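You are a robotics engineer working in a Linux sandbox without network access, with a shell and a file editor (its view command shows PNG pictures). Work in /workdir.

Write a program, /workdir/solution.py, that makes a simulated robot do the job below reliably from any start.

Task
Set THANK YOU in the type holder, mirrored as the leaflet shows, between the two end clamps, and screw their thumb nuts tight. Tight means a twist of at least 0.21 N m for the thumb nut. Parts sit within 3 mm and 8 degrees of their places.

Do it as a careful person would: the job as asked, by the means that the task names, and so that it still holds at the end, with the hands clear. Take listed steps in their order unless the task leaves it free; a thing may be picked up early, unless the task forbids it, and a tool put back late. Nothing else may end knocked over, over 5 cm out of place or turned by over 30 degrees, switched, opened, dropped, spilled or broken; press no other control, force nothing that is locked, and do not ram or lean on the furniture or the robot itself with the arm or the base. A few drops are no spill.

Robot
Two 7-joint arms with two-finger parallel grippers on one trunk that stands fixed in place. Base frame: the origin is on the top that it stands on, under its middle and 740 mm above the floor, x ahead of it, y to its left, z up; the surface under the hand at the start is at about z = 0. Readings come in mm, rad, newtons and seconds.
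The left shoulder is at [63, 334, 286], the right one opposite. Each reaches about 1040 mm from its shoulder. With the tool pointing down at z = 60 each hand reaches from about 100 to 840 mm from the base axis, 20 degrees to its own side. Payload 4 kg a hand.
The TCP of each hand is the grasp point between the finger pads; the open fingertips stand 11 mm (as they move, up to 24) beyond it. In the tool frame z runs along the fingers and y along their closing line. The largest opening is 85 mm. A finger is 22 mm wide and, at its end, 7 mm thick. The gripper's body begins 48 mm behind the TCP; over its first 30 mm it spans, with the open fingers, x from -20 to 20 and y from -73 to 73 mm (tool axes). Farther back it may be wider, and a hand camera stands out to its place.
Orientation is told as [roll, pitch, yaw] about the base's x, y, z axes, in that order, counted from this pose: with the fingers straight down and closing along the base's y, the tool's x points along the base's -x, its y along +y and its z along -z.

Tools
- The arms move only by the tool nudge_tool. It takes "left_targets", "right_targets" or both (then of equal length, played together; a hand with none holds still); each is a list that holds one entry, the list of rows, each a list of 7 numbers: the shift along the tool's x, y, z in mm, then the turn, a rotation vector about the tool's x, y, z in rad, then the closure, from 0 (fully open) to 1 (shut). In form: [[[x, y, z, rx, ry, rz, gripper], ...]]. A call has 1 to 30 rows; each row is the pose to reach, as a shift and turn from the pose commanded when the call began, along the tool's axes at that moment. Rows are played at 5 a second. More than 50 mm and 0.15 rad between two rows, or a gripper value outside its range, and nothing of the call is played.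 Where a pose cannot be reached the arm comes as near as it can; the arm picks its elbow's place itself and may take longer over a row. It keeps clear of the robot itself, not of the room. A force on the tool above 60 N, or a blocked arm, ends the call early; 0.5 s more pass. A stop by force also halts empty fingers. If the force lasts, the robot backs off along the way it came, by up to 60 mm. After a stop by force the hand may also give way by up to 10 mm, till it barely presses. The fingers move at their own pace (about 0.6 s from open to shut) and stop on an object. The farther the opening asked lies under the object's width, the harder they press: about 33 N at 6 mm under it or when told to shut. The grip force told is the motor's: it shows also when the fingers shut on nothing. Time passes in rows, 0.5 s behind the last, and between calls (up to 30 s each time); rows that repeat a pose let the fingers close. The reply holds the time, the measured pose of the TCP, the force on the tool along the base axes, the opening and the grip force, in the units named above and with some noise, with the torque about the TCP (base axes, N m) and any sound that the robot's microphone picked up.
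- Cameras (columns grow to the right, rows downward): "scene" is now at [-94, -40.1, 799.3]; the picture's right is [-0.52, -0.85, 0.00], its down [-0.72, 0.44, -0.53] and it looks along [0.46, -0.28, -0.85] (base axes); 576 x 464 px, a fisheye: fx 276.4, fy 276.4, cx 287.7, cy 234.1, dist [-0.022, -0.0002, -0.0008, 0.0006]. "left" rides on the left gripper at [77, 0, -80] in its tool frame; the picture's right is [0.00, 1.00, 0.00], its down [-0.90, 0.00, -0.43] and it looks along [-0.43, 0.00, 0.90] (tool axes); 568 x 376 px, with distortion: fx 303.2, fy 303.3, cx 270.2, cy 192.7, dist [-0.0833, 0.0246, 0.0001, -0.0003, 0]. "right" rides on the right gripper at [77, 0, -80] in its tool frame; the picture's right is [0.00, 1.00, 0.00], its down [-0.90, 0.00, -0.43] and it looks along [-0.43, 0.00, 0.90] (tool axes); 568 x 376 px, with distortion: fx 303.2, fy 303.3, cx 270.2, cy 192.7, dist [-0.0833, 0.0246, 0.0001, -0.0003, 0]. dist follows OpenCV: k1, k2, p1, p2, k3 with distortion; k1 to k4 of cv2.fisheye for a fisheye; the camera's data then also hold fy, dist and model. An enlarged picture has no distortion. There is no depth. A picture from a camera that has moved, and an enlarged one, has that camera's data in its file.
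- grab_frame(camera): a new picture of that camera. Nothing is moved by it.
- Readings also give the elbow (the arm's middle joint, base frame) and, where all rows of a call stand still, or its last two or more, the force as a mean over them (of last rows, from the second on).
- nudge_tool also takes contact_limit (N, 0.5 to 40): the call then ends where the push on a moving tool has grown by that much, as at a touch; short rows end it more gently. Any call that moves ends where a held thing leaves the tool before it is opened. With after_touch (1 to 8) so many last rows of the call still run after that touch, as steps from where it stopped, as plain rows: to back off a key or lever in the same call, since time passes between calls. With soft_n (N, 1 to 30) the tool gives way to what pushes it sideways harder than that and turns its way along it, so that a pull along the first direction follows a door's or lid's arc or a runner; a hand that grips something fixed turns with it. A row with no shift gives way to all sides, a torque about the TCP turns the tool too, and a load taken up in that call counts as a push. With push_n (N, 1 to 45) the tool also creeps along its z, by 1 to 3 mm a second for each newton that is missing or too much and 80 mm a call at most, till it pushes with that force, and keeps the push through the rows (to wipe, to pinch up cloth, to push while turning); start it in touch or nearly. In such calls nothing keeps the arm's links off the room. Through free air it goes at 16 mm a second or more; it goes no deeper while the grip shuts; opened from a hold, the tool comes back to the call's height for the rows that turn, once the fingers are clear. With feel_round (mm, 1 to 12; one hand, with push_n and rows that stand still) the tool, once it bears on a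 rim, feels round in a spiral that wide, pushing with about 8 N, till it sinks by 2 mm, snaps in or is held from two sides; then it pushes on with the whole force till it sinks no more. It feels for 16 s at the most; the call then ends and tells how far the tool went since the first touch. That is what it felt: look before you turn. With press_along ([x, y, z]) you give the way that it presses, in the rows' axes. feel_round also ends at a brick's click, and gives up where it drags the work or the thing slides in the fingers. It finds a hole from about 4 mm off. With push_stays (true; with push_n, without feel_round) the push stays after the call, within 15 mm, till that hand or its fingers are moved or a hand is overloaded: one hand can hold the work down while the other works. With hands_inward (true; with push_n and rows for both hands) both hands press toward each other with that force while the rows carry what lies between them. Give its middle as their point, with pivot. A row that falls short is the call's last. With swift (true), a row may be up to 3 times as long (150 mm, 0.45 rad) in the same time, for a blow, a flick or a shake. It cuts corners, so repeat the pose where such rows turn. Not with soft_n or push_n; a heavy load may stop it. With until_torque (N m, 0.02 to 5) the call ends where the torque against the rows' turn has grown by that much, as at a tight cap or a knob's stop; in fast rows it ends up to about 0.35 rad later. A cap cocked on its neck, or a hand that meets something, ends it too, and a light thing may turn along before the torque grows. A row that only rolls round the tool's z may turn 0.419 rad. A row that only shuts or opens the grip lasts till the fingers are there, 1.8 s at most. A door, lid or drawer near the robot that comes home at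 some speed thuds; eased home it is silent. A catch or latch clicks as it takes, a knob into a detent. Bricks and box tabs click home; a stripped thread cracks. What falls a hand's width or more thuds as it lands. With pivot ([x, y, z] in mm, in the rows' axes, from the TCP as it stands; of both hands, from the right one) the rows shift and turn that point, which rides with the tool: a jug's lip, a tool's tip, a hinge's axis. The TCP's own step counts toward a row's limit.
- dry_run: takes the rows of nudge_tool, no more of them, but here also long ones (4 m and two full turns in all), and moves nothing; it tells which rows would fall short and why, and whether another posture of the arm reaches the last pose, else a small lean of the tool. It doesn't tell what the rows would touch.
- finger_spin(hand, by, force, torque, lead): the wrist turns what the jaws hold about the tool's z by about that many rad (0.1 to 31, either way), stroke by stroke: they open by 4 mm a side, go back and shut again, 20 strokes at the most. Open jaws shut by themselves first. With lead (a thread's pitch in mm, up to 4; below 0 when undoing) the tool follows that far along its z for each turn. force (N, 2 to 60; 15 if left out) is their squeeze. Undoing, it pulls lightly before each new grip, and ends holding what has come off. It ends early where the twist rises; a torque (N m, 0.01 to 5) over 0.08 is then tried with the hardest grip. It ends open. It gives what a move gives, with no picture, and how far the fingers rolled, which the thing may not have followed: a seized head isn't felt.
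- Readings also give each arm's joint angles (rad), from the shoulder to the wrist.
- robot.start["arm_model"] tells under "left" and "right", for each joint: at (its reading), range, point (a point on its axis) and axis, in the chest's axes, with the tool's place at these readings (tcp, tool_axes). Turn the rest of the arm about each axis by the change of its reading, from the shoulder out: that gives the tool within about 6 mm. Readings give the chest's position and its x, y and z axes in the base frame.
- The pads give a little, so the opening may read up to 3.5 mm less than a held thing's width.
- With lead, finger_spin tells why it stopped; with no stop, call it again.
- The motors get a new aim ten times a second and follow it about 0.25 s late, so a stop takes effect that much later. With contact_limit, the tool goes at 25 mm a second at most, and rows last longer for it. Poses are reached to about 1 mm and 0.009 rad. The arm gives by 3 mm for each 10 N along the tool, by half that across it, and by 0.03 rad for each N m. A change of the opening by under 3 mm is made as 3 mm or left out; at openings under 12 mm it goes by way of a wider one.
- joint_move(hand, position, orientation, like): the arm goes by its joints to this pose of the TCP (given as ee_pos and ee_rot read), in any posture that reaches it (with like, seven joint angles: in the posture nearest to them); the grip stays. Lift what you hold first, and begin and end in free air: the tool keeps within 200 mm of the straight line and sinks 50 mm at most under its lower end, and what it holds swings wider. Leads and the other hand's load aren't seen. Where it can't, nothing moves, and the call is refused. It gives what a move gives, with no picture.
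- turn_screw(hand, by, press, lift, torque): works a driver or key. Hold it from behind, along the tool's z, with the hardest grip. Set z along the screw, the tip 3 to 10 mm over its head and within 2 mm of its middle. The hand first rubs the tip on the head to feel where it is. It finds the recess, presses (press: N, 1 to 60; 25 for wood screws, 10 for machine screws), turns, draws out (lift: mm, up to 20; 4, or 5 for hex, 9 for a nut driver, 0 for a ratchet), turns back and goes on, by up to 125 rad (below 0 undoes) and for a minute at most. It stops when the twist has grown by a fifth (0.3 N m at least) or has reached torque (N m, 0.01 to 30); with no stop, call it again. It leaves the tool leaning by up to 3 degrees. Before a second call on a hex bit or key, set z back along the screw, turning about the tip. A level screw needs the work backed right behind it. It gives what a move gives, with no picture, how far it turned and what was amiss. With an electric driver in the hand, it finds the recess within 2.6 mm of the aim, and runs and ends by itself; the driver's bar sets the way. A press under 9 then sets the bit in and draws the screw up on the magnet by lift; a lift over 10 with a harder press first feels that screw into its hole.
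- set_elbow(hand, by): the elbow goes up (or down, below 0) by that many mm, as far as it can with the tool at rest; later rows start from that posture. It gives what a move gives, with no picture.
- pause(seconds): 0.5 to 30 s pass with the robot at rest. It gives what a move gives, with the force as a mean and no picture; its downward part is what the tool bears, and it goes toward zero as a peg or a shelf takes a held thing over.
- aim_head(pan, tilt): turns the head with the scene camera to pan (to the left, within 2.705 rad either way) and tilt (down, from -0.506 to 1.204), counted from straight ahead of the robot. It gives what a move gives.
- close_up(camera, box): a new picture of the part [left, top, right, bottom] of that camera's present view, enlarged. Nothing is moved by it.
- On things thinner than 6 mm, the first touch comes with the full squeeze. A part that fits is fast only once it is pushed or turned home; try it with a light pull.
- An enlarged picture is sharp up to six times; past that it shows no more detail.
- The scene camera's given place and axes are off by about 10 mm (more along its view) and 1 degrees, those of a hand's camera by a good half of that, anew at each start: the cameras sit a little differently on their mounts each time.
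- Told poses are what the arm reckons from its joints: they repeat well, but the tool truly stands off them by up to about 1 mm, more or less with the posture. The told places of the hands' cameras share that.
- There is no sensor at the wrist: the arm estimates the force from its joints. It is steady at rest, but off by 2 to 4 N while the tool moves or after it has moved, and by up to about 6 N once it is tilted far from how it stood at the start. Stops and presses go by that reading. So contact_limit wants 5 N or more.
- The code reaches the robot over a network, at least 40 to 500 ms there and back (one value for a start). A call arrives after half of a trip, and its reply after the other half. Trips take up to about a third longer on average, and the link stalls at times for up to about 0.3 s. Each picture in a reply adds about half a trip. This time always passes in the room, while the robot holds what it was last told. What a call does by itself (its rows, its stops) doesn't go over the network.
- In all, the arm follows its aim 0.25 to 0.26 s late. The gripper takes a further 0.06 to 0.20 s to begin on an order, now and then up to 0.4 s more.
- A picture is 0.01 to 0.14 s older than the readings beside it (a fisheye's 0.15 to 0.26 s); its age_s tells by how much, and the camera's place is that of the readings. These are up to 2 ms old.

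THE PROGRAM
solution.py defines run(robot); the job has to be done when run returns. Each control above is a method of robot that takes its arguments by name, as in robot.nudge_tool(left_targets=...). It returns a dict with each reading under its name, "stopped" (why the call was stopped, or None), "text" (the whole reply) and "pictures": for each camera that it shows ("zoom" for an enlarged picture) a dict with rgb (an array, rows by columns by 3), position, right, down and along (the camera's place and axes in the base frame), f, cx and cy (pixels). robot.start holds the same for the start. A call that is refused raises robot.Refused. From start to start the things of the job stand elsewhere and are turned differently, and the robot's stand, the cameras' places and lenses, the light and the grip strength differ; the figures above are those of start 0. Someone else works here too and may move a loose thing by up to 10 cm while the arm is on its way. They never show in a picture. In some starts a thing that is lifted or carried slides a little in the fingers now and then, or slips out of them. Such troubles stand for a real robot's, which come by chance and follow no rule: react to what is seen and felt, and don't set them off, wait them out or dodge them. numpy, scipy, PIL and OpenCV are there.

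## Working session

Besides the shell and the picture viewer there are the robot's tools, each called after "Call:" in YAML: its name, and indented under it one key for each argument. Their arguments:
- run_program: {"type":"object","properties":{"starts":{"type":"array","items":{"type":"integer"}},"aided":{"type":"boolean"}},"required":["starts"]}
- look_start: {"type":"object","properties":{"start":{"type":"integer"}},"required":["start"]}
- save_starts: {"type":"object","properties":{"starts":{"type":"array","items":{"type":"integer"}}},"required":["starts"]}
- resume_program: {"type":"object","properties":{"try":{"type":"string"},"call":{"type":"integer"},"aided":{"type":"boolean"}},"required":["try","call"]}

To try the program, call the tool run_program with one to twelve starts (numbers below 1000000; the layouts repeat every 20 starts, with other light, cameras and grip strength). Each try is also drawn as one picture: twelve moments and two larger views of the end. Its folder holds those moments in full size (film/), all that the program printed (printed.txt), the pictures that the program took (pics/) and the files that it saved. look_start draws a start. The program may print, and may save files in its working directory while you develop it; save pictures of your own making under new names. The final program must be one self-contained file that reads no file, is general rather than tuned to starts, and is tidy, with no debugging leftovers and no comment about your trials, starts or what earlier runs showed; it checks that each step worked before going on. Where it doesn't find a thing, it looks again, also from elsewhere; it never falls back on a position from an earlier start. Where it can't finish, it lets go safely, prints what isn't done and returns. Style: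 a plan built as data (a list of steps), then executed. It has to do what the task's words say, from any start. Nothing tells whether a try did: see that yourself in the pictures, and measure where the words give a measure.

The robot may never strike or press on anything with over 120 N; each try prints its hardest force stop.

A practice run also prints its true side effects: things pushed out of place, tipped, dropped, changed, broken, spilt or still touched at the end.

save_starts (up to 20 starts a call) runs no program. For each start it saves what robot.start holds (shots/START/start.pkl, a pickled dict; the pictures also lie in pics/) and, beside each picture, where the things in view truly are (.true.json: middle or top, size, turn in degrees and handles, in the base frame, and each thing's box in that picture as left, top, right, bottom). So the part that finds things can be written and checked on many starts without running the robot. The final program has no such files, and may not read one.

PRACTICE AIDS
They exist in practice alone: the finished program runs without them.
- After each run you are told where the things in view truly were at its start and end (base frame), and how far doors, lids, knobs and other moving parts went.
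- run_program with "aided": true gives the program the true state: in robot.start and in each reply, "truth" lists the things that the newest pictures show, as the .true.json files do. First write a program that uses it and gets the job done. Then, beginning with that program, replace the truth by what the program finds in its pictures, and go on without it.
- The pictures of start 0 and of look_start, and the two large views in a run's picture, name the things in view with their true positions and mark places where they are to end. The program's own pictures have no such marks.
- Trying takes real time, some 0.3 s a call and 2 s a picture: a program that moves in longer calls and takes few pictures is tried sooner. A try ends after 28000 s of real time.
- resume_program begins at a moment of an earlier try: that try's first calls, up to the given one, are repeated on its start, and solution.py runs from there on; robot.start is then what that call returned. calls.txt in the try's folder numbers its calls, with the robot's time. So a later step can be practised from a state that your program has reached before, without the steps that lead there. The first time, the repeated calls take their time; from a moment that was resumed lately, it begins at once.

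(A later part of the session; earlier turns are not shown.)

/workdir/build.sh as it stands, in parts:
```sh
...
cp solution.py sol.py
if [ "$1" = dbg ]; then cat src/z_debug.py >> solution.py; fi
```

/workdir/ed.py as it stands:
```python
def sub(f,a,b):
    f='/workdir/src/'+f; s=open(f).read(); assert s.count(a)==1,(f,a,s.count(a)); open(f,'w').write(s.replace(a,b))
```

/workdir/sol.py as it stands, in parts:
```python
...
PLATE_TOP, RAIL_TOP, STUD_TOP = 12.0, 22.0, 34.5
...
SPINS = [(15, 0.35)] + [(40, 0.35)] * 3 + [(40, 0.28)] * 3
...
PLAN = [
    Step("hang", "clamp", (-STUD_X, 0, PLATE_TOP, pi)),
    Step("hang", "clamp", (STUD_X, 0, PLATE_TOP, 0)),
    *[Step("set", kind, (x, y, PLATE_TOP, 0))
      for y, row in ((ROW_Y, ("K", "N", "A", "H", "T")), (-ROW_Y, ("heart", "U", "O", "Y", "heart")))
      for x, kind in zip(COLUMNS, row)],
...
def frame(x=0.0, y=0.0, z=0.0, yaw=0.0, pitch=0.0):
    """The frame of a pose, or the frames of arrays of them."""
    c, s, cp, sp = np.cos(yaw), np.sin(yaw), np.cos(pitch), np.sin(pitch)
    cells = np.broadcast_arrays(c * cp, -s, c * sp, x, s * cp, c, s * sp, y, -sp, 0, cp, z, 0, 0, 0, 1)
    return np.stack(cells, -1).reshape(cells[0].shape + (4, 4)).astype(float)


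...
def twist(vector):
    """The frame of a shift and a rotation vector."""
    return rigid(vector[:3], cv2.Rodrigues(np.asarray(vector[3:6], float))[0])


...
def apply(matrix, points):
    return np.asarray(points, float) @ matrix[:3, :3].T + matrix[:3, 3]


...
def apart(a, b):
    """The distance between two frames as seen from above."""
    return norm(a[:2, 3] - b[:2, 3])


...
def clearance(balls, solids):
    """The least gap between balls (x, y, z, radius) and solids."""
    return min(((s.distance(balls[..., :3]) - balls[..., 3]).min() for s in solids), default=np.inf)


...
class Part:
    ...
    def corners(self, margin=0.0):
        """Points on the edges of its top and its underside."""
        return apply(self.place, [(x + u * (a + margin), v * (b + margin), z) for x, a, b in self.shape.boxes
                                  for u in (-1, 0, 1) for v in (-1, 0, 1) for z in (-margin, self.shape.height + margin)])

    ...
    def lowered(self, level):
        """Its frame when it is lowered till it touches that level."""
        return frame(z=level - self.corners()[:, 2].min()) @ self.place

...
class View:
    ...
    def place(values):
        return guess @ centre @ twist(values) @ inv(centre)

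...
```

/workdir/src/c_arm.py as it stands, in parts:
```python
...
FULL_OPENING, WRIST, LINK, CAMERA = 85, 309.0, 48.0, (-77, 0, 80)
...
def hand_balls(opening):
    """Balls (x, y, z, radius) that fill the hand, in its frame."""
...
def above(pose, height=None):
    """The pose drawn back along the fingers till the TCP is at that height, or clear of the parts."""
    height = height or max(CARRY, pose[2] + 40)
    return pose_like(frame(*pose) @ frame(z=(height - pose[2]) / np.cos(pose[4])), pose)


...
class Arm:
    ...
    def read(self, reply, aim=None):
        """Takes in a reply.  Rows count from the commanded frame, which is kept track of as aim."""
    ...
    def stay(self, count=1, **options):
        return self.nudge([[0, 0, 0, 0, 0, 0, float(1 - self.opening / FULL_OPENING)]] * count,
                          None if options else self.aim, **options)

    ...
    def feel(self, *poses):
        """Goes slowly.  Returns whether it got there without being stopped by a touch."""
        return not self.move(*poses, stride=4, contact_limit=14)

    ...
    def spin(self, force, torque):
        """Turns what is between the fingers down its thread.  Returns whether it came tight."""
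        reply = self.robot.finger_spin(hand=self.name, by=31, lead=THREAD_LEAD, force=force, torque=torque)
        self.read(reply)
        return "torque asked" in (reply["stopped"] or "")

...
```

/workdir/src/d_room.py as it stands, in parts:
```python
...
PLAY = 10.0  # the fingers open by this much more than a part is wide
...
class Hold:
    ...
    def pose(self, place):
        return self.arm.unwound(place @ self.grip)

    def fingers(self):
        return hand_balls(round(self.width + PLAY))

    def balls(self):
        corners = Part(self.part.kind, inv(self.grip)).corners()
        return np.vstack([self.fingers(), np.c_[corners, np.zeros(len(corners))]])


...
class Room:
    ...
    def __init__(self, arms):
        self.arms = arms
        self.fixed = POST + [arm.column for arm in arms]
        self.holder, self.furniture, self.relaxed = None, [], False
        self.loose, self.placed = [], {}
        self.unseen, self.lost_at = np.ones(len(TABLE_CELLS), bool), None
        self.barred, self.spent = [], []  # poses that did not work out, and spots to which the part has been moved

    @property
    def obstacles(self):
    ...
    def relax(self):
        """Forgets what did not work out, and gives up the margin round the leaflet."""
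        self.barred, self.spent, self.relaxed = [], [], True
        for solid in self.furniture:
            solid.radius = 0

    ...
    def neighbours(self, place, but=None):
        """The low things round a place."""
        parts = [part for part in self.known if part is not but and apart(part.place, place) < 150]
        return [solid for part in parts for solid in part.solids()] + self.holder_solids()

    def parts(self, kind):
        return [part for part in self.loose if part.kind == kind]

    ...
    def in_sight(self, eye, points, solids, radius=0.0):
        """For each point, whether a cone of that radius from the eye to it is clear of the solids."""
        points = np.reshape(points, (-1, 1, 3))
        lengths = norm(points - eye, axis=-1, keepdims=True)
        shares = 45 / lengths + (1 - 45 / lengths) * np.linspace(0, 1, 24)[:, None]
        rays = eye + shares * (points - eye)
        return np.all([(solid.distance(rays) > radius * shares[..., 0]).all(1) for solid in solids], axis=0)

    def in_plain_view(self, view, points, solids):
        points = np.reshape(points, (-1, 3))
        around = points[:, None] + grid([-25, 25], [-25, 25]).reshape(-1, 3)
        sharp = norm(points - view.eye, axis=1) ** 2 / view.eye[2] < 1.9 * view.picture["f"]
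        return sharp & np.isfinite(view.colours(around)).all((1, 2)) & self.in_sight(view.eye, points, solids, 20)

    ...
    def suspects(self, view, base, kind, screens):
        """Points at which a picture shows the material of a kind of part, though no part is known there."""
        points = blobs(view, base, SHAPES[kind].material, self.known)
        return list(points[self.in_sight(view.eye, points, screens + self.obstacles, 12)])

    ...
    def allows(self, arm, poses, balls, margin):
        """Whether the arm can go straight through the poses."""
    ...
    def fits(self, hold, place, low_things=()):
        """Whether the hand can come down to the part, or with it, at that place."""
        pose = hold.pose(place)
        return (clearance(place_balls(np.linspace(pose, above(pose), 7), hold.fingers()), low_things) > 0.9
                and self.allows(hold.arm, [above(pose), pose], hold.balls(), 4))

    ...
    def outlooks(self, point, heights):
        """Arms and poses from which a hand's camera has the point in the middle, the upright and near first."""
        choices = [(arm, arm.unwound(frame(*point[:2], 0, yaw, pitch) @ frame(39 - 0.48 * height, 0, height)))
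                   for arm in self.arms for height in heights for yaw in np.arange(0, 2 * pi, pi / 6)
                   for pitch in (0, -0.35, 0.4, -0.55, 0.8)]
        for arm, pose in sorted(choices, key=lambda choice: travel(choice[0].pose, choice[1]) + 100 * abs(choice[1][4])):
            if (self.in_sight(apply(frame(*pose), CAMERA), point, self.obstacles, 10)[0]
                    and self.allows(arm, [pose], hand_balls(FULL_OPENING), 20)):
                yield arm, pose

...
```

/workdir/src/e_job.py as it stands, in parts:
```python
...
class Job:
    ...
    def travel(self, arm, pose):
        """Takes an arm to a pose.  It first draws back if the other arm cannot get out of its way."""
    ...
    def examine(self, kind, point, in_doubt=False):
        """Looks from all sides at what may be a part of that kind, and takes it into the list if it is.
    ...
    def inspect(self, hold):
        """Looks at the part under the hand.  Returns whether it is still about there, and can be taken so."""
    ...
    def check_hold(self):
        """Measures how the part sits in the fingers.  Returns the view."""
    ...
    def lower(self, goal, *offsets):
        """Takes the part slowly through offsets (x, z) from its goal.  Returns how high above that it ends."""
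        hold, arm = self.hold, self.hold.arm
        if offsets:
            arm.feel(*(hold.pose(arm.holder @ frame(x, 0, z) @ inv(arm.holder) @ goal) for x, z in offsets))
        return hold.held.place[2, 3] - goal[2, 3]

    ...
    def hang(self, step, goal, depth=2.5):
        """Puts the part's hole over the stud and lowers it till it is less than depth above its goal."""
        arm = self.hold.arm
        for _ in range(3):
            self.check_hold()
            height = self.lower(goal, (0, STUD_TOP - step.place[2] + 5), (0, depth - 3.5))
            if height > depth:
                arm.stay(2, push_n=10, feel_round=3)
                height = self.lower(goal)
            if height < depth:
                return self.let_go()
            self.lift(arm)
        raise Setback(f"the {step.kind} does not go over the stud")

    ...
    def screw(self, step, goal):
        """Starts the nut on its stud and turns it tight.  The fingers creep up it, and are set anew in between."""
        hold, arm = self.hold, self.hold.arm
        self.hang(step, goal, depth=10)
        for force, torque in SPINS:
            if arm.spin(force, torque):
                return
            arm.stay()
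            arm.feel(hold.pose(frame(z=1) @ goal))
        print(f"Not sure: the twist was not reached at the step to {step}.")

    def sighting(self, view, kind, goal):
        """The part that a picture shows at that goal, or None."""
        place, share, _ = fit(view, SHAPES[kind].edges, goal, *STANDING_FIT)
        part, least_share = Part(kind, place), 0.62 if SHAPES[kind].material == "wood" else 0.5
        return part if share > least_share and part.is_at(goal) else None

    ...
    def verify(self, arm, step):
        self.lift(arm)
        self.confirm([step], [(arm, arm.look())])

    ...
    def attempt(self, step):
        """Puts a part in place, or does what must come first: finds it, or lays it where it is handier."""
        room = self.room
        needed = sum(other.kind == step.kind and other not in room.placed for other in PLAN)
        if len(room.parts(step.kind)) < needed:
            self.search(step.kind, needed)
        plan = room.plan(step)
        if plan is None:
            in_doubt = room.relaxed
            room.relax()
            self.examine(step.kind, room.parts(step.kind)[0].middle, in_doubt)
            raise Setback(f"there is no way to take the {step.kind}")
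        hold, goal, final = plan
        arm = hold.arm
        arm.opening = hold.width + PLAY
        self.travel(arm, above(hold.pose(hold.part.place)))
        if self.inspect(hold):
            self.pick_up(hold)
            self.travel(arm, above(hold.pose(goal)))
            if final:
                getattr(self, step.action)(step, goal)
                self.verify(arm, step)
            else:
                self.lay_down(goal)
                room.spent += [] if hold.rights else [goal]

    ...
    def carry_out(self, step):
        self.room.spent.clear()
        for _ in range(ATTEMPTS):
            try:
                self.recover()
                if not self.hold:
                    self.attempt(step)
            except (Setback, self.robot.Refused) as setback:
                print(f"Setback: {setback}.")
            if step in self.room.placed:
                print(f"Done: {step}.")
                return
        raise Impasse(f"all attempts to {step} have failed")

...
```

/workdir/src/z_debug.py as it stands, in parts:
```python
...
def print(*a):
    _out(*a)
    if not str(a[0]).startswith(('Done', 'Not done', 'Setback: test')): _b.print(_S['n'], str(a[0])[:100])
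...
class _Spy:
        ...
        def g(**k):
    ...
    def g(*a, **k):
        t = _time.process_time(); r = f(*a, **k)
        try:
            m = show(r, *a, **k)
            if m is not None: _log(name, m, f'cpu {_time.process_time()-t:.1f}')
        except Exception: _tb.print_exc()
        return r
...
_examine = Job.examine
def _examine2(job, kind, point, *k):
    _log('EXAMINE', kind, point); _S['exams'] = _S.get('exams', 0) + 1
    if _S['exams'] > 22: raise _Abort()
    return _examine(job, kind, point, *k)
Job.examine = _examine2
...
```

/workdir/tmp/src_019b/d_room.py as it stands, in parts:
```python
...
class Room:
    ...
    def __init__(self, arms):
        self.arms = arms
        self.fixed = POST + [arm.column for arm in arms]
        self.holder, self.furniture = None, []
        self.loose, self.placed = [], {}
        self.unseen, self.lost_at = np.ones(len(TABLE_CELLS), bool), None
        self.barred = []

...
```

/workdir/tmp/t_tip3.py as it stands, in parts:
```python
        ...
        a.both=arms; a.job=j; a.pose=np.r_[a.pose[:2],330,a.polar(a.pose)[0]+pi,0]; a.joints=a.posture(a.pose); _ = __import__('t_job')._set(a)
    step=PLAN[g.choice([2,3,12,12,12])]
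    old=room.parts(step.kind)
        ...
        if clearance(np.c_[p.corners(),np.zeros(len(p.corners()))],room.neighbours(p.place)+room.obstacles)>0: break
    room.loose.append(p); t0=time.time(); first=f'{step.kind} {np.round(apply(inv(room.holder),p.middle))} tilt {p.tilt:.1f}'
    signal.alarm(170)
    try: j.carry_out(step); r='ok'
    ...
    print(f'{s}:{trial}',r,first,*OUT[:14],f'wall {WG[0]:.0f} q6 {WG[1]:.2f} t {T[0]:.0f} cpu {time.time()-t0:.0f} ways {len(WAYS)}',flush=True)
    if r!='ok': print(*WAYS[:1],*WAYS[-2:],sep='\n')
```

View /workdir/tmp/m.png

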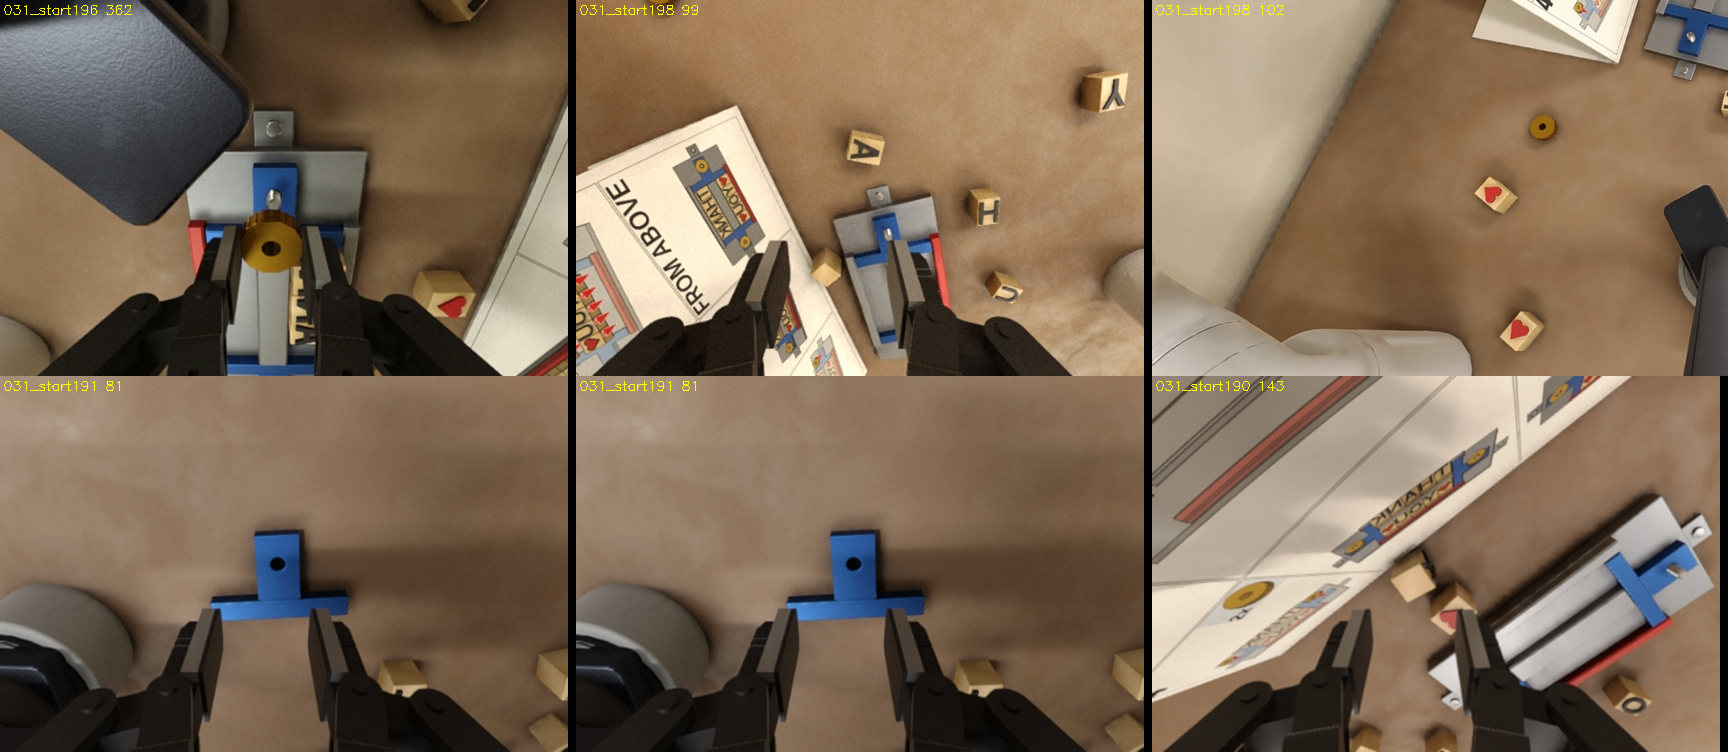

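```bash
cd /workdir; grep -n 'def unwound' -A7 src/c_arm.py; grep -n 'def stay' -A4 src/c_arm.py; grep -n 'def above' -A4 src/c_arm.py; cat > /tmp/e3.py <<'E'
from ed import sub
sub('d_room.py', '''        self.holder, self.furniture, self.relaxed = None, [], False
''', '''        self.holder, self.furniture = None, []
''')
sub('d_room.py', '''  # poses that did not work out, and spots to which the part has been moved
''', '''  # poses that did not work out, and spots to which the part has been moved
        self.dead_ends = 0  # how often no hold has been found for the part
''')
sub('d_room.py', '''        self.barred, self.spent, self.relaxed = [], [], True
''', '''        self.barred, self.spent = [], []
        self.dead_ends += 1
''')
sub('d_room.py', '''    def in_plain_view(self''', '''    def shows(self, eye, points, screens=()):
        """For each point, whether it can be seen.  It may lie within the margin round the leaflet."""
        return self.in_sight(eye, points, [*screens, *self.fixed], 12) & self.in_sight(eye, points, self.furniture, -12)

    def in_plain_view(self''')
sub('d_room.py', '''points[self.in_sight(view.eye, points, screens + self.obstacles, 12)]''', '''points[self.shows(view.eye, points, screens)]''')
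sub('d_room.py', '''            if (self.in_sight(apply(frame(*pose), CAMERA), point, self.obstacles, 10)[0]
                    and self.allows(arm, [pose], hand_balls(FULL_OPENING), 20)):''', '''            if self.shows(apply(frame(*pose), CAMERA), point)[0] and self.allows(arm, [pose], hand_balls(FULL_OPENING), 20):''')
sub('d_room.py', '''[above(pose), pose], hold.balls(), 4))''', '''[above(pose), pose], hold.fingers(), 4 if self.dead_ends < 2 else -4))''')
sub('e_job.py', '''            in_doubt = room.relaxed
            room.relax()
            self.examine(step.kind, room.parts(step.kind)[0].middle, in_doubt)
''', '''            room.relax()
            self.examine(step.kind, room.parts(step.kind)[0].middle, in_doubt=room.dead_ends > 1)
''')
sub('e_job.py', '''        self.room.spent.clear()
''', '''        self.room.spent, self.room.dead_ends = [], 0
''')
sub('e_job.py', '''        arm = self.hold.arm
        for _ in range(3):
            self.check_hold()
            height = self.lower(goal, (0, STUD_TOP - step.place[2] + 5), (0, depth - 3.5))
            if height > depth:
                arm.stay(2, push_n=10, feel_round=3)
                height = self.lower(goal)
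''', '''        arm, on_stud = self.hold.arm, STUD_TOP - step.place[2]
        for _ in range(3):
            self.check_hold()
            height = self.lower(goal, (0, on_stud + 5), (0, depth - 3.5))
            if height > depth:
                sag = max(0, height - on_stud)  # if it touches early, it hangs so much lower in the fingers
                arm.stay(2, push_n=10, feel_round=3)
                height = self.lower(goal) - sag
''')
sub('e_job.py', '''        """Starts the nut on its stud and turns it tight.  The fingers creep up it, and are set anew in between."""
        hold, arm = self.hold, self.hold.arm
        self.hang(step, goal, depth=10)
        for force, torque in SPINS:
            if arm.spin(force, torque):
                return
            arm.stay()
            arm.feel(hold.pose(frame(z=1) @ goal))
''', '''        """Starts the nut on its stud and turns it tight."""
        arm, home = self.hold.arm, self.hold.pose(goal)
        self.hang(step, goal, depth=10)
        self.tighten(step, arm, home)

    def tighten(self, step, arm, home):
        """Turns a nut down to where the hand has the pose home.  The fingers creep up it, and are set anew."""
        for force, torque in SPINS:
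            if arm.spin(force, torque):
                return
            arm.stay()
            arm.feel(home + (0, 0, 1, 0, 0))
''')
sub('e_job.py', '''        arm.opening = hold.width + PLAY
        self.travel(arm, above(hold.pose(hold.part.place)))
        if self.inspect(hold):
''', '''        arm.opening = hold.width + PLAY
        if final and step.action == "screw" and apart(hold.part.place, goal) < 5:
            return self.take_over(step, hold, goal)
        self.travel(arm, above(hold.pose(hold.part.place)))
        if self.inspect(hold):
''')
sub('e_job.py', '''    def sighting(self''', '''    def take_over(self, step, hold, goal):
        """Turns a nut tight that has caught on its stud and been left there."""
        arm, home = hold.arm, hold.pose(goal)
        self.travel(arm, above(home))
        self.room.loose.remove(hold.part)
        arm.feel(home + (0, 0, 7, 0, 0))
        self.tighten(step, arm, home)
        self.verify(arm, step)

    def sighting(self''')
sub('z_debug.py', '''def _examine2(job, kind, point, *k):''', '''def _examine2(job, kind, point, **k):''')
sub('z_debug.py', '''_examine(job, kind, point, *k)''', '''_examine(job, kind, point, **k)''')
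E
PYTHONPATH=. python3 /tmp/e3.py; ./build.sh dbg
python3 - <<'E'
s=open('/workdir/tmp/t_tip3.py').read()
a=s.index("    step=PLAN[g.choice"); b=s.index("    room.loose.append(p)")
new='''    step=PLAN[g.choice([1,2,3,4,12])]
    room.loose=[p for p in room.loose if p.kind!=step.kind]; room.placed[PLAN[0]]=Part('clamp',room.holder@frame(*PLAN[0].place))
    room.placed[PLAN[13]]=Part('nut',room.holder@frame(*PLAN[13].place))
    sh=room.furniture[0]; foot=sh.place@frame(-150,0,20)@inv(frame(0,-7,0,pi/2,-pi/3))
    while True:
        R=[(pi/2,0,0),(0,pi/2,0),(pi,0,0),(0,0,0)][g.integers(4)] if step.kind!='clamp' else (0,0,0)
        p=Part(step.kind,foot@frame(g.uniform(-190,190),g.uniform(-60,0),0,g.uniform(0,7))@twist((0,0,0,*R)),stray=True); p.place=p.lowered(0)
        c=np.c_[p.corners(),np.zeros(len(p.corners()))]
        if clearance(c,room.neighbours(p.place))>0 and -6<apply(inv(foot),p.corners())[:,1].max()<0: break
'''
open('/workdir/tmp/t_foot.py','w').write(s[:a]+new+s[b:].replace("signal.alarm(170)","signal.alarm(60)").replace("if r!='ok': print(*WAYS[:1],*WAYS[-2:],sep='\\n')",""))
E
export OMP_NUM_THREADS=1; timeout 500 python3 -u tmp/t_foot.py 1 0 1 2 3 4 5 6 10 11 18 2>&1 | cut -c1-170
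```

```text
102:    def unwound(self, matrix, roll=0.0):
103-        """The pose of a frame, with the count of turns that leaves the roll near the given one."""
104-        return pose_like(matrix, (0, 0, 0, self.polar(pose_of(matrix))[0] + pi + roll))
105-
106-    def strain(self, pose):
107-        """0 well inside the arm's range, and 1 at its end."""
108-        _, radius, z, roll, pitch = self.polar(pose)
109-        span = np.hypot(radius, z + WRIST * np.cos(pitch) - self.shoulder[2])
192:    def stay(self, count=1, **options):
193-        return self.nudge([[0, 0, 0, 0, 0, 0, float(1 - self.opening / FULL_OPENING)]] * count,
194-                          None if options else self.aim, **options)
195-
196-    def play(self, path, **options):
48:def above(pose, height=None):
49-    """The pose drawn back along the fingers till the TCP is at that height, or clear of the parts."""
50-    height = height or max(CARRY, pose[2] + 40)
51-    return pose_like(frame(*pose) @ frame(z=(height - pose[2]) / np.cos(pose[4])), pose)
52-
0:0 ok N [ 44. 137.  12.] tilt 1.6 l:N:-0.3>-0.3 l:N:-0.7>0.9 l:N:-0.0>-0.0F wall 112 q6 0.62 t 75 cpu 5 ways 0
0:1 ok nut [-105.  146.   14.] tilt 1.6 l:N:-0.0>-0.0 NONE  NONE  l:nut:-0.0>0.0 l:nut:0.9>-0.7 l:nut:-0.0>-0.0F wall 97 q6 0.59 t 88 cpu 4 ways 0
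0:2 ok N [-135.  134.   14.] tilt 3.1 l:N:0.8>-0.8 l:N:-0.0>-0.0 r:N:-0.9>0.7 r:N:0.2>0.2 r:N:-0.0>-0.0F wall 157 q6 0.35 t 127 cpu 10 ways 0
1:0 ok N [-174.  121.   14.] tilt 0.0 r:N:0.9>0.9 r:N:0.0>-0.0F wall 180 q6 0.44 t 52 cpu 4 ways 0
1:1 ok K [-99. 118.  12.] tilt 1.6 l:K:0.7>0.7 l:K:-0.7>0.9 l:K:-0.0>-0.0F wall 198 q6 0.30 t 81 cpu 2 ways 0
1:2 ok nut [ 54. 134.  14.] tilt 1.6 NONE  l:nut:0.2>0.2 r:nut:-0.7>0.9 r:nut:-0.0>-0.0F wall 198 q6 0.50 t 76 cpu 3 ways 0
2:0 ok A [  4. 129.  12.] tilt 1.6 l:A:0.6>0.6 l:A:-0.7>0.9 l:A:-0.0>-0.0F wall 201 q6 0.31 t 73 cpu 2 ways 0
2:1 ok A [ 48. 129.  14.] tilt 0.0 l:A:0.3>0.3 l:A:0.0>-0.0F wall 198 q6 0.58 t 46 cpu 1 ways 0
2:2 ok A [235. 130.  12.] tilt 1.6 r:A:-0.2>-0.2 r:A:-0.7>0.9 r:A:-0.0>-0.0F wall 150 q6 0.23 t 74 cpu 4 ways 0
3:0 ok N [-179.  147.   16.] tilt 1.6 l:N:0.5>0.5 l:N:-0.7>0.9 l:N:-0.0>-0.0F wall 255 q6 0.14 t 80 cpu 2 ways 0
3:1 ok clamp [ 67. 122.   5.] tilt 0.0 l:clamp:0.0>-0.0F wall 226 q6 0.35 t 25 cpu 1 ways 0
3:2 ok clamp [ 77. 134.   5.] tilt 0.0 r:clamp:-0.0>-0.0F wall 266 q6 0.83 t 24 cpu 0 ways 0
4:0 ok A [186. 155.  14.] tilt 0.0 r:A:-0.9>-0.9 r:A:-0.0>-0.0F wall 290 q6 0.50 t 43 cpu 1 ways 0
4:1 ok A [ 45. 153.  14.] tilt 0.0 l:H:-0.0>-0.0 NONE  l:A:0.2>0.2 l:A:0.0>-0.0F wall 183 q6 0.50 t 55 cpu 3 ways 0
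4:2 ok nut [-121.  157.    7.] tilt 0.0 NONE  l:nut:-0.6>-0.6 l:nut:-0.0>-0.0F wall 195 q6 0.64 t 42 cpu 3 ways 0
5:0 ok nut [-76. 158.  14.] tilt 1.6 r:heart:-0.0>-0.0 NONE  l:nut:-0.7>0.9 l:nut:-0.0>-0.0F wall 202 q6 0.21 t 73 cpu 4 ways 0
5:1 ok clamp [ -5. 154.   5.] tilt 0.0 r:clamp:-0.5>-0.5 l:clamp:0.0>-0.0F wall 243 q6 0.32 t 49 cpu 3 ways 0
5:2 ok nut [129. 157.   7.] tilt 0.0 r:U:-0.0>-0.0 r:A:-0.0>-0.0 r:nut:0.9>0.9 r:nut:0.0>-0.0F wall 94 q6 0.34 t 93 cpu 10 ways 0
6:0 ok A [ 64. 151.  12.] tilt 1.6 l:A:-0.4>-0.4 l:A:-0.7>0.9 l:A:-0.0>-0.0F wall 93 q6 0.42 t 76 cpu 6 ways 1
6:1 ok A [-139.  166.   14.] tilt 0.0 l:A:0.6>0.6 l:A:0.0>-0.0F wall 123 q6 0.40 t 44 cpu 1 ways 0
6:2 ok N [-103.  162.   14.] tilt 3.1 l:N:0.7>-0.9 l:N:-0.0>-0.0 r:N:-0.8>0.8 r:N:-0.0>-0.0F wall 117 q6 0.27 t 118 cpu 7 ways 0
10:0 ok clamp [-131.  141.    5.] tilt 0.0 l:clamp:0.7>0.7 r:clamp:0.0>-0.0F wall 155 q6 0.46 t 50 cpu 2 ways 0
10:1 ok K [-34. 137.  12.] tilt 1.6 l:K:0.7>-0.9 l:K:-0.0>-0.0F wall 120 q6 0.93 t 55 cpu 1 ways 0
10:2 ok clamp [-195.  128.    5.] tilt 0.0 r:clamp:-0.0>-0.0F wall 132 q6 0.54 t 23 cpu 1 ways 0
11:0 ok nut [-38. 127.  14.] tilt 1.6 l:heart:-0.0>-0.0 NONE  l:nut:0.2>0.2 l:nut:-0.7>0.9 l:nut:-0.0>-0.0F wall 310 q6 0.12 t 87 cpu 4 ways 0
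11:1 ok clamp [-80.  97.   5.] tilt 0.0 r:clamp:-0.0>-0.0F wall 194 q6 0.24 t 35 cpu 1 ways 0
11:2 ok A [-121.  131.   14.] tilt 3.1 l:A:0.8>-0.8 l:A:0.0>-0.0 r:A:-0.9>0.7 r:A:-0.0>-0.0F wall 294 q6 0.33 t 132 cpu 13 ways 2
18:0 ok N [134.  79.  14.] tilt 3.1 l:N:0.7>-0.9 l:N:-0.0>-0.0 r:N:-0.7>0.9 r:N:-0.0>-0.0F wall 132 q6 0.28 t 130 cpu 22 ways 2
18:1 ok nut [-90.  75.  14.] tilt 1.6 NONE  l:nut:-0.6>-0.6 l:nut:0.8>-0.8 l:nut:-0.0>-0.0F wall 172 q6 0.69 t 75 cpu 4 ways 0
18:2 ok A [98. 83. 14.] tilt 3.1 l:A:-0.7>0.9 l:A:0.1>0.1 r:A:-0.7>0.9 r:A:-0.0>-0.0F wall 143 q6 0.36 t 118 cpu 8 ways 0
```

```bash
cd /workdir; export OMP_NUM_THREADS=1; timeout 550 python3 -u tmp/t_job.py 0 0 1 2 3 4 5 6 7 8 9 10 11 12 13 14 16 17 18 19 2>&1 | grep -v '^START' | cut -c1-150
```

```text
  views [6, 6] t 392 cpu 11 wall 156 q6 0.22 end z [330, 330]
  views [6, 6] t 395 cpu 11 wall 173 q6 0.25 end z [330, 330]
  views [6, 6] t 427 cpu 12 wall 179 q6 0.26 end z [330, 330]
  views [6, 6] t 363 cpu 12 wall 226 q6 0.26 end z [330, 330]
  views [6, 6] t 374 cpu 9 wall 124 q6 0.4 end z [450, 330]
  views [6, 6] t 368 cpu 10 wall 115 q6 0.21 end z [330, 330]
  views [6, 6] t 438 cpu 16 wall 85 q6 0.27 end z [450, 330]
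  views [6, 6] t 379 cpu 9 wall 123 q6 0.3 end z [330, 330]
  views [6, 6] t 426 cpu 22 wall 134 q6 0.3 end z [450, 330]
  views [6, 6] t 436 cpu 15 wall 125 q6 0.22 end z [330, 330]
  views [6, 6] t 378 cpu 10 wall 129 q6 0.21 end z [450, 330]
  views [6, 6] t 453 cpu 17 wall 163 q6 0.21 end z [330, 330]
  views [6, 6] t 419 cpu 13 wall 158 q6 0.26 end z [330, 330]
  views [6, 6] t 420 cpu 18 wall 148 q6 0.3 end z [330, 330]
  views [6, 6] t 345 cpu 11 wall 147 q6 0.29 end z [330, 330]
  views [6, 6] t 435 cpu 15 wall 84 q6 0.24 end z [450, 330]
  views [6, 6] t 380 cpu 11 wall 132 q6 0.28 end z [330, 330]
  views [6, 6] t 393 cpu 13 wall 132 q6 0.23 end z [450, 330]
  views [6, 6] t 488 cpu 22 wall 147 q6 0.25 end z [330, 330]
```

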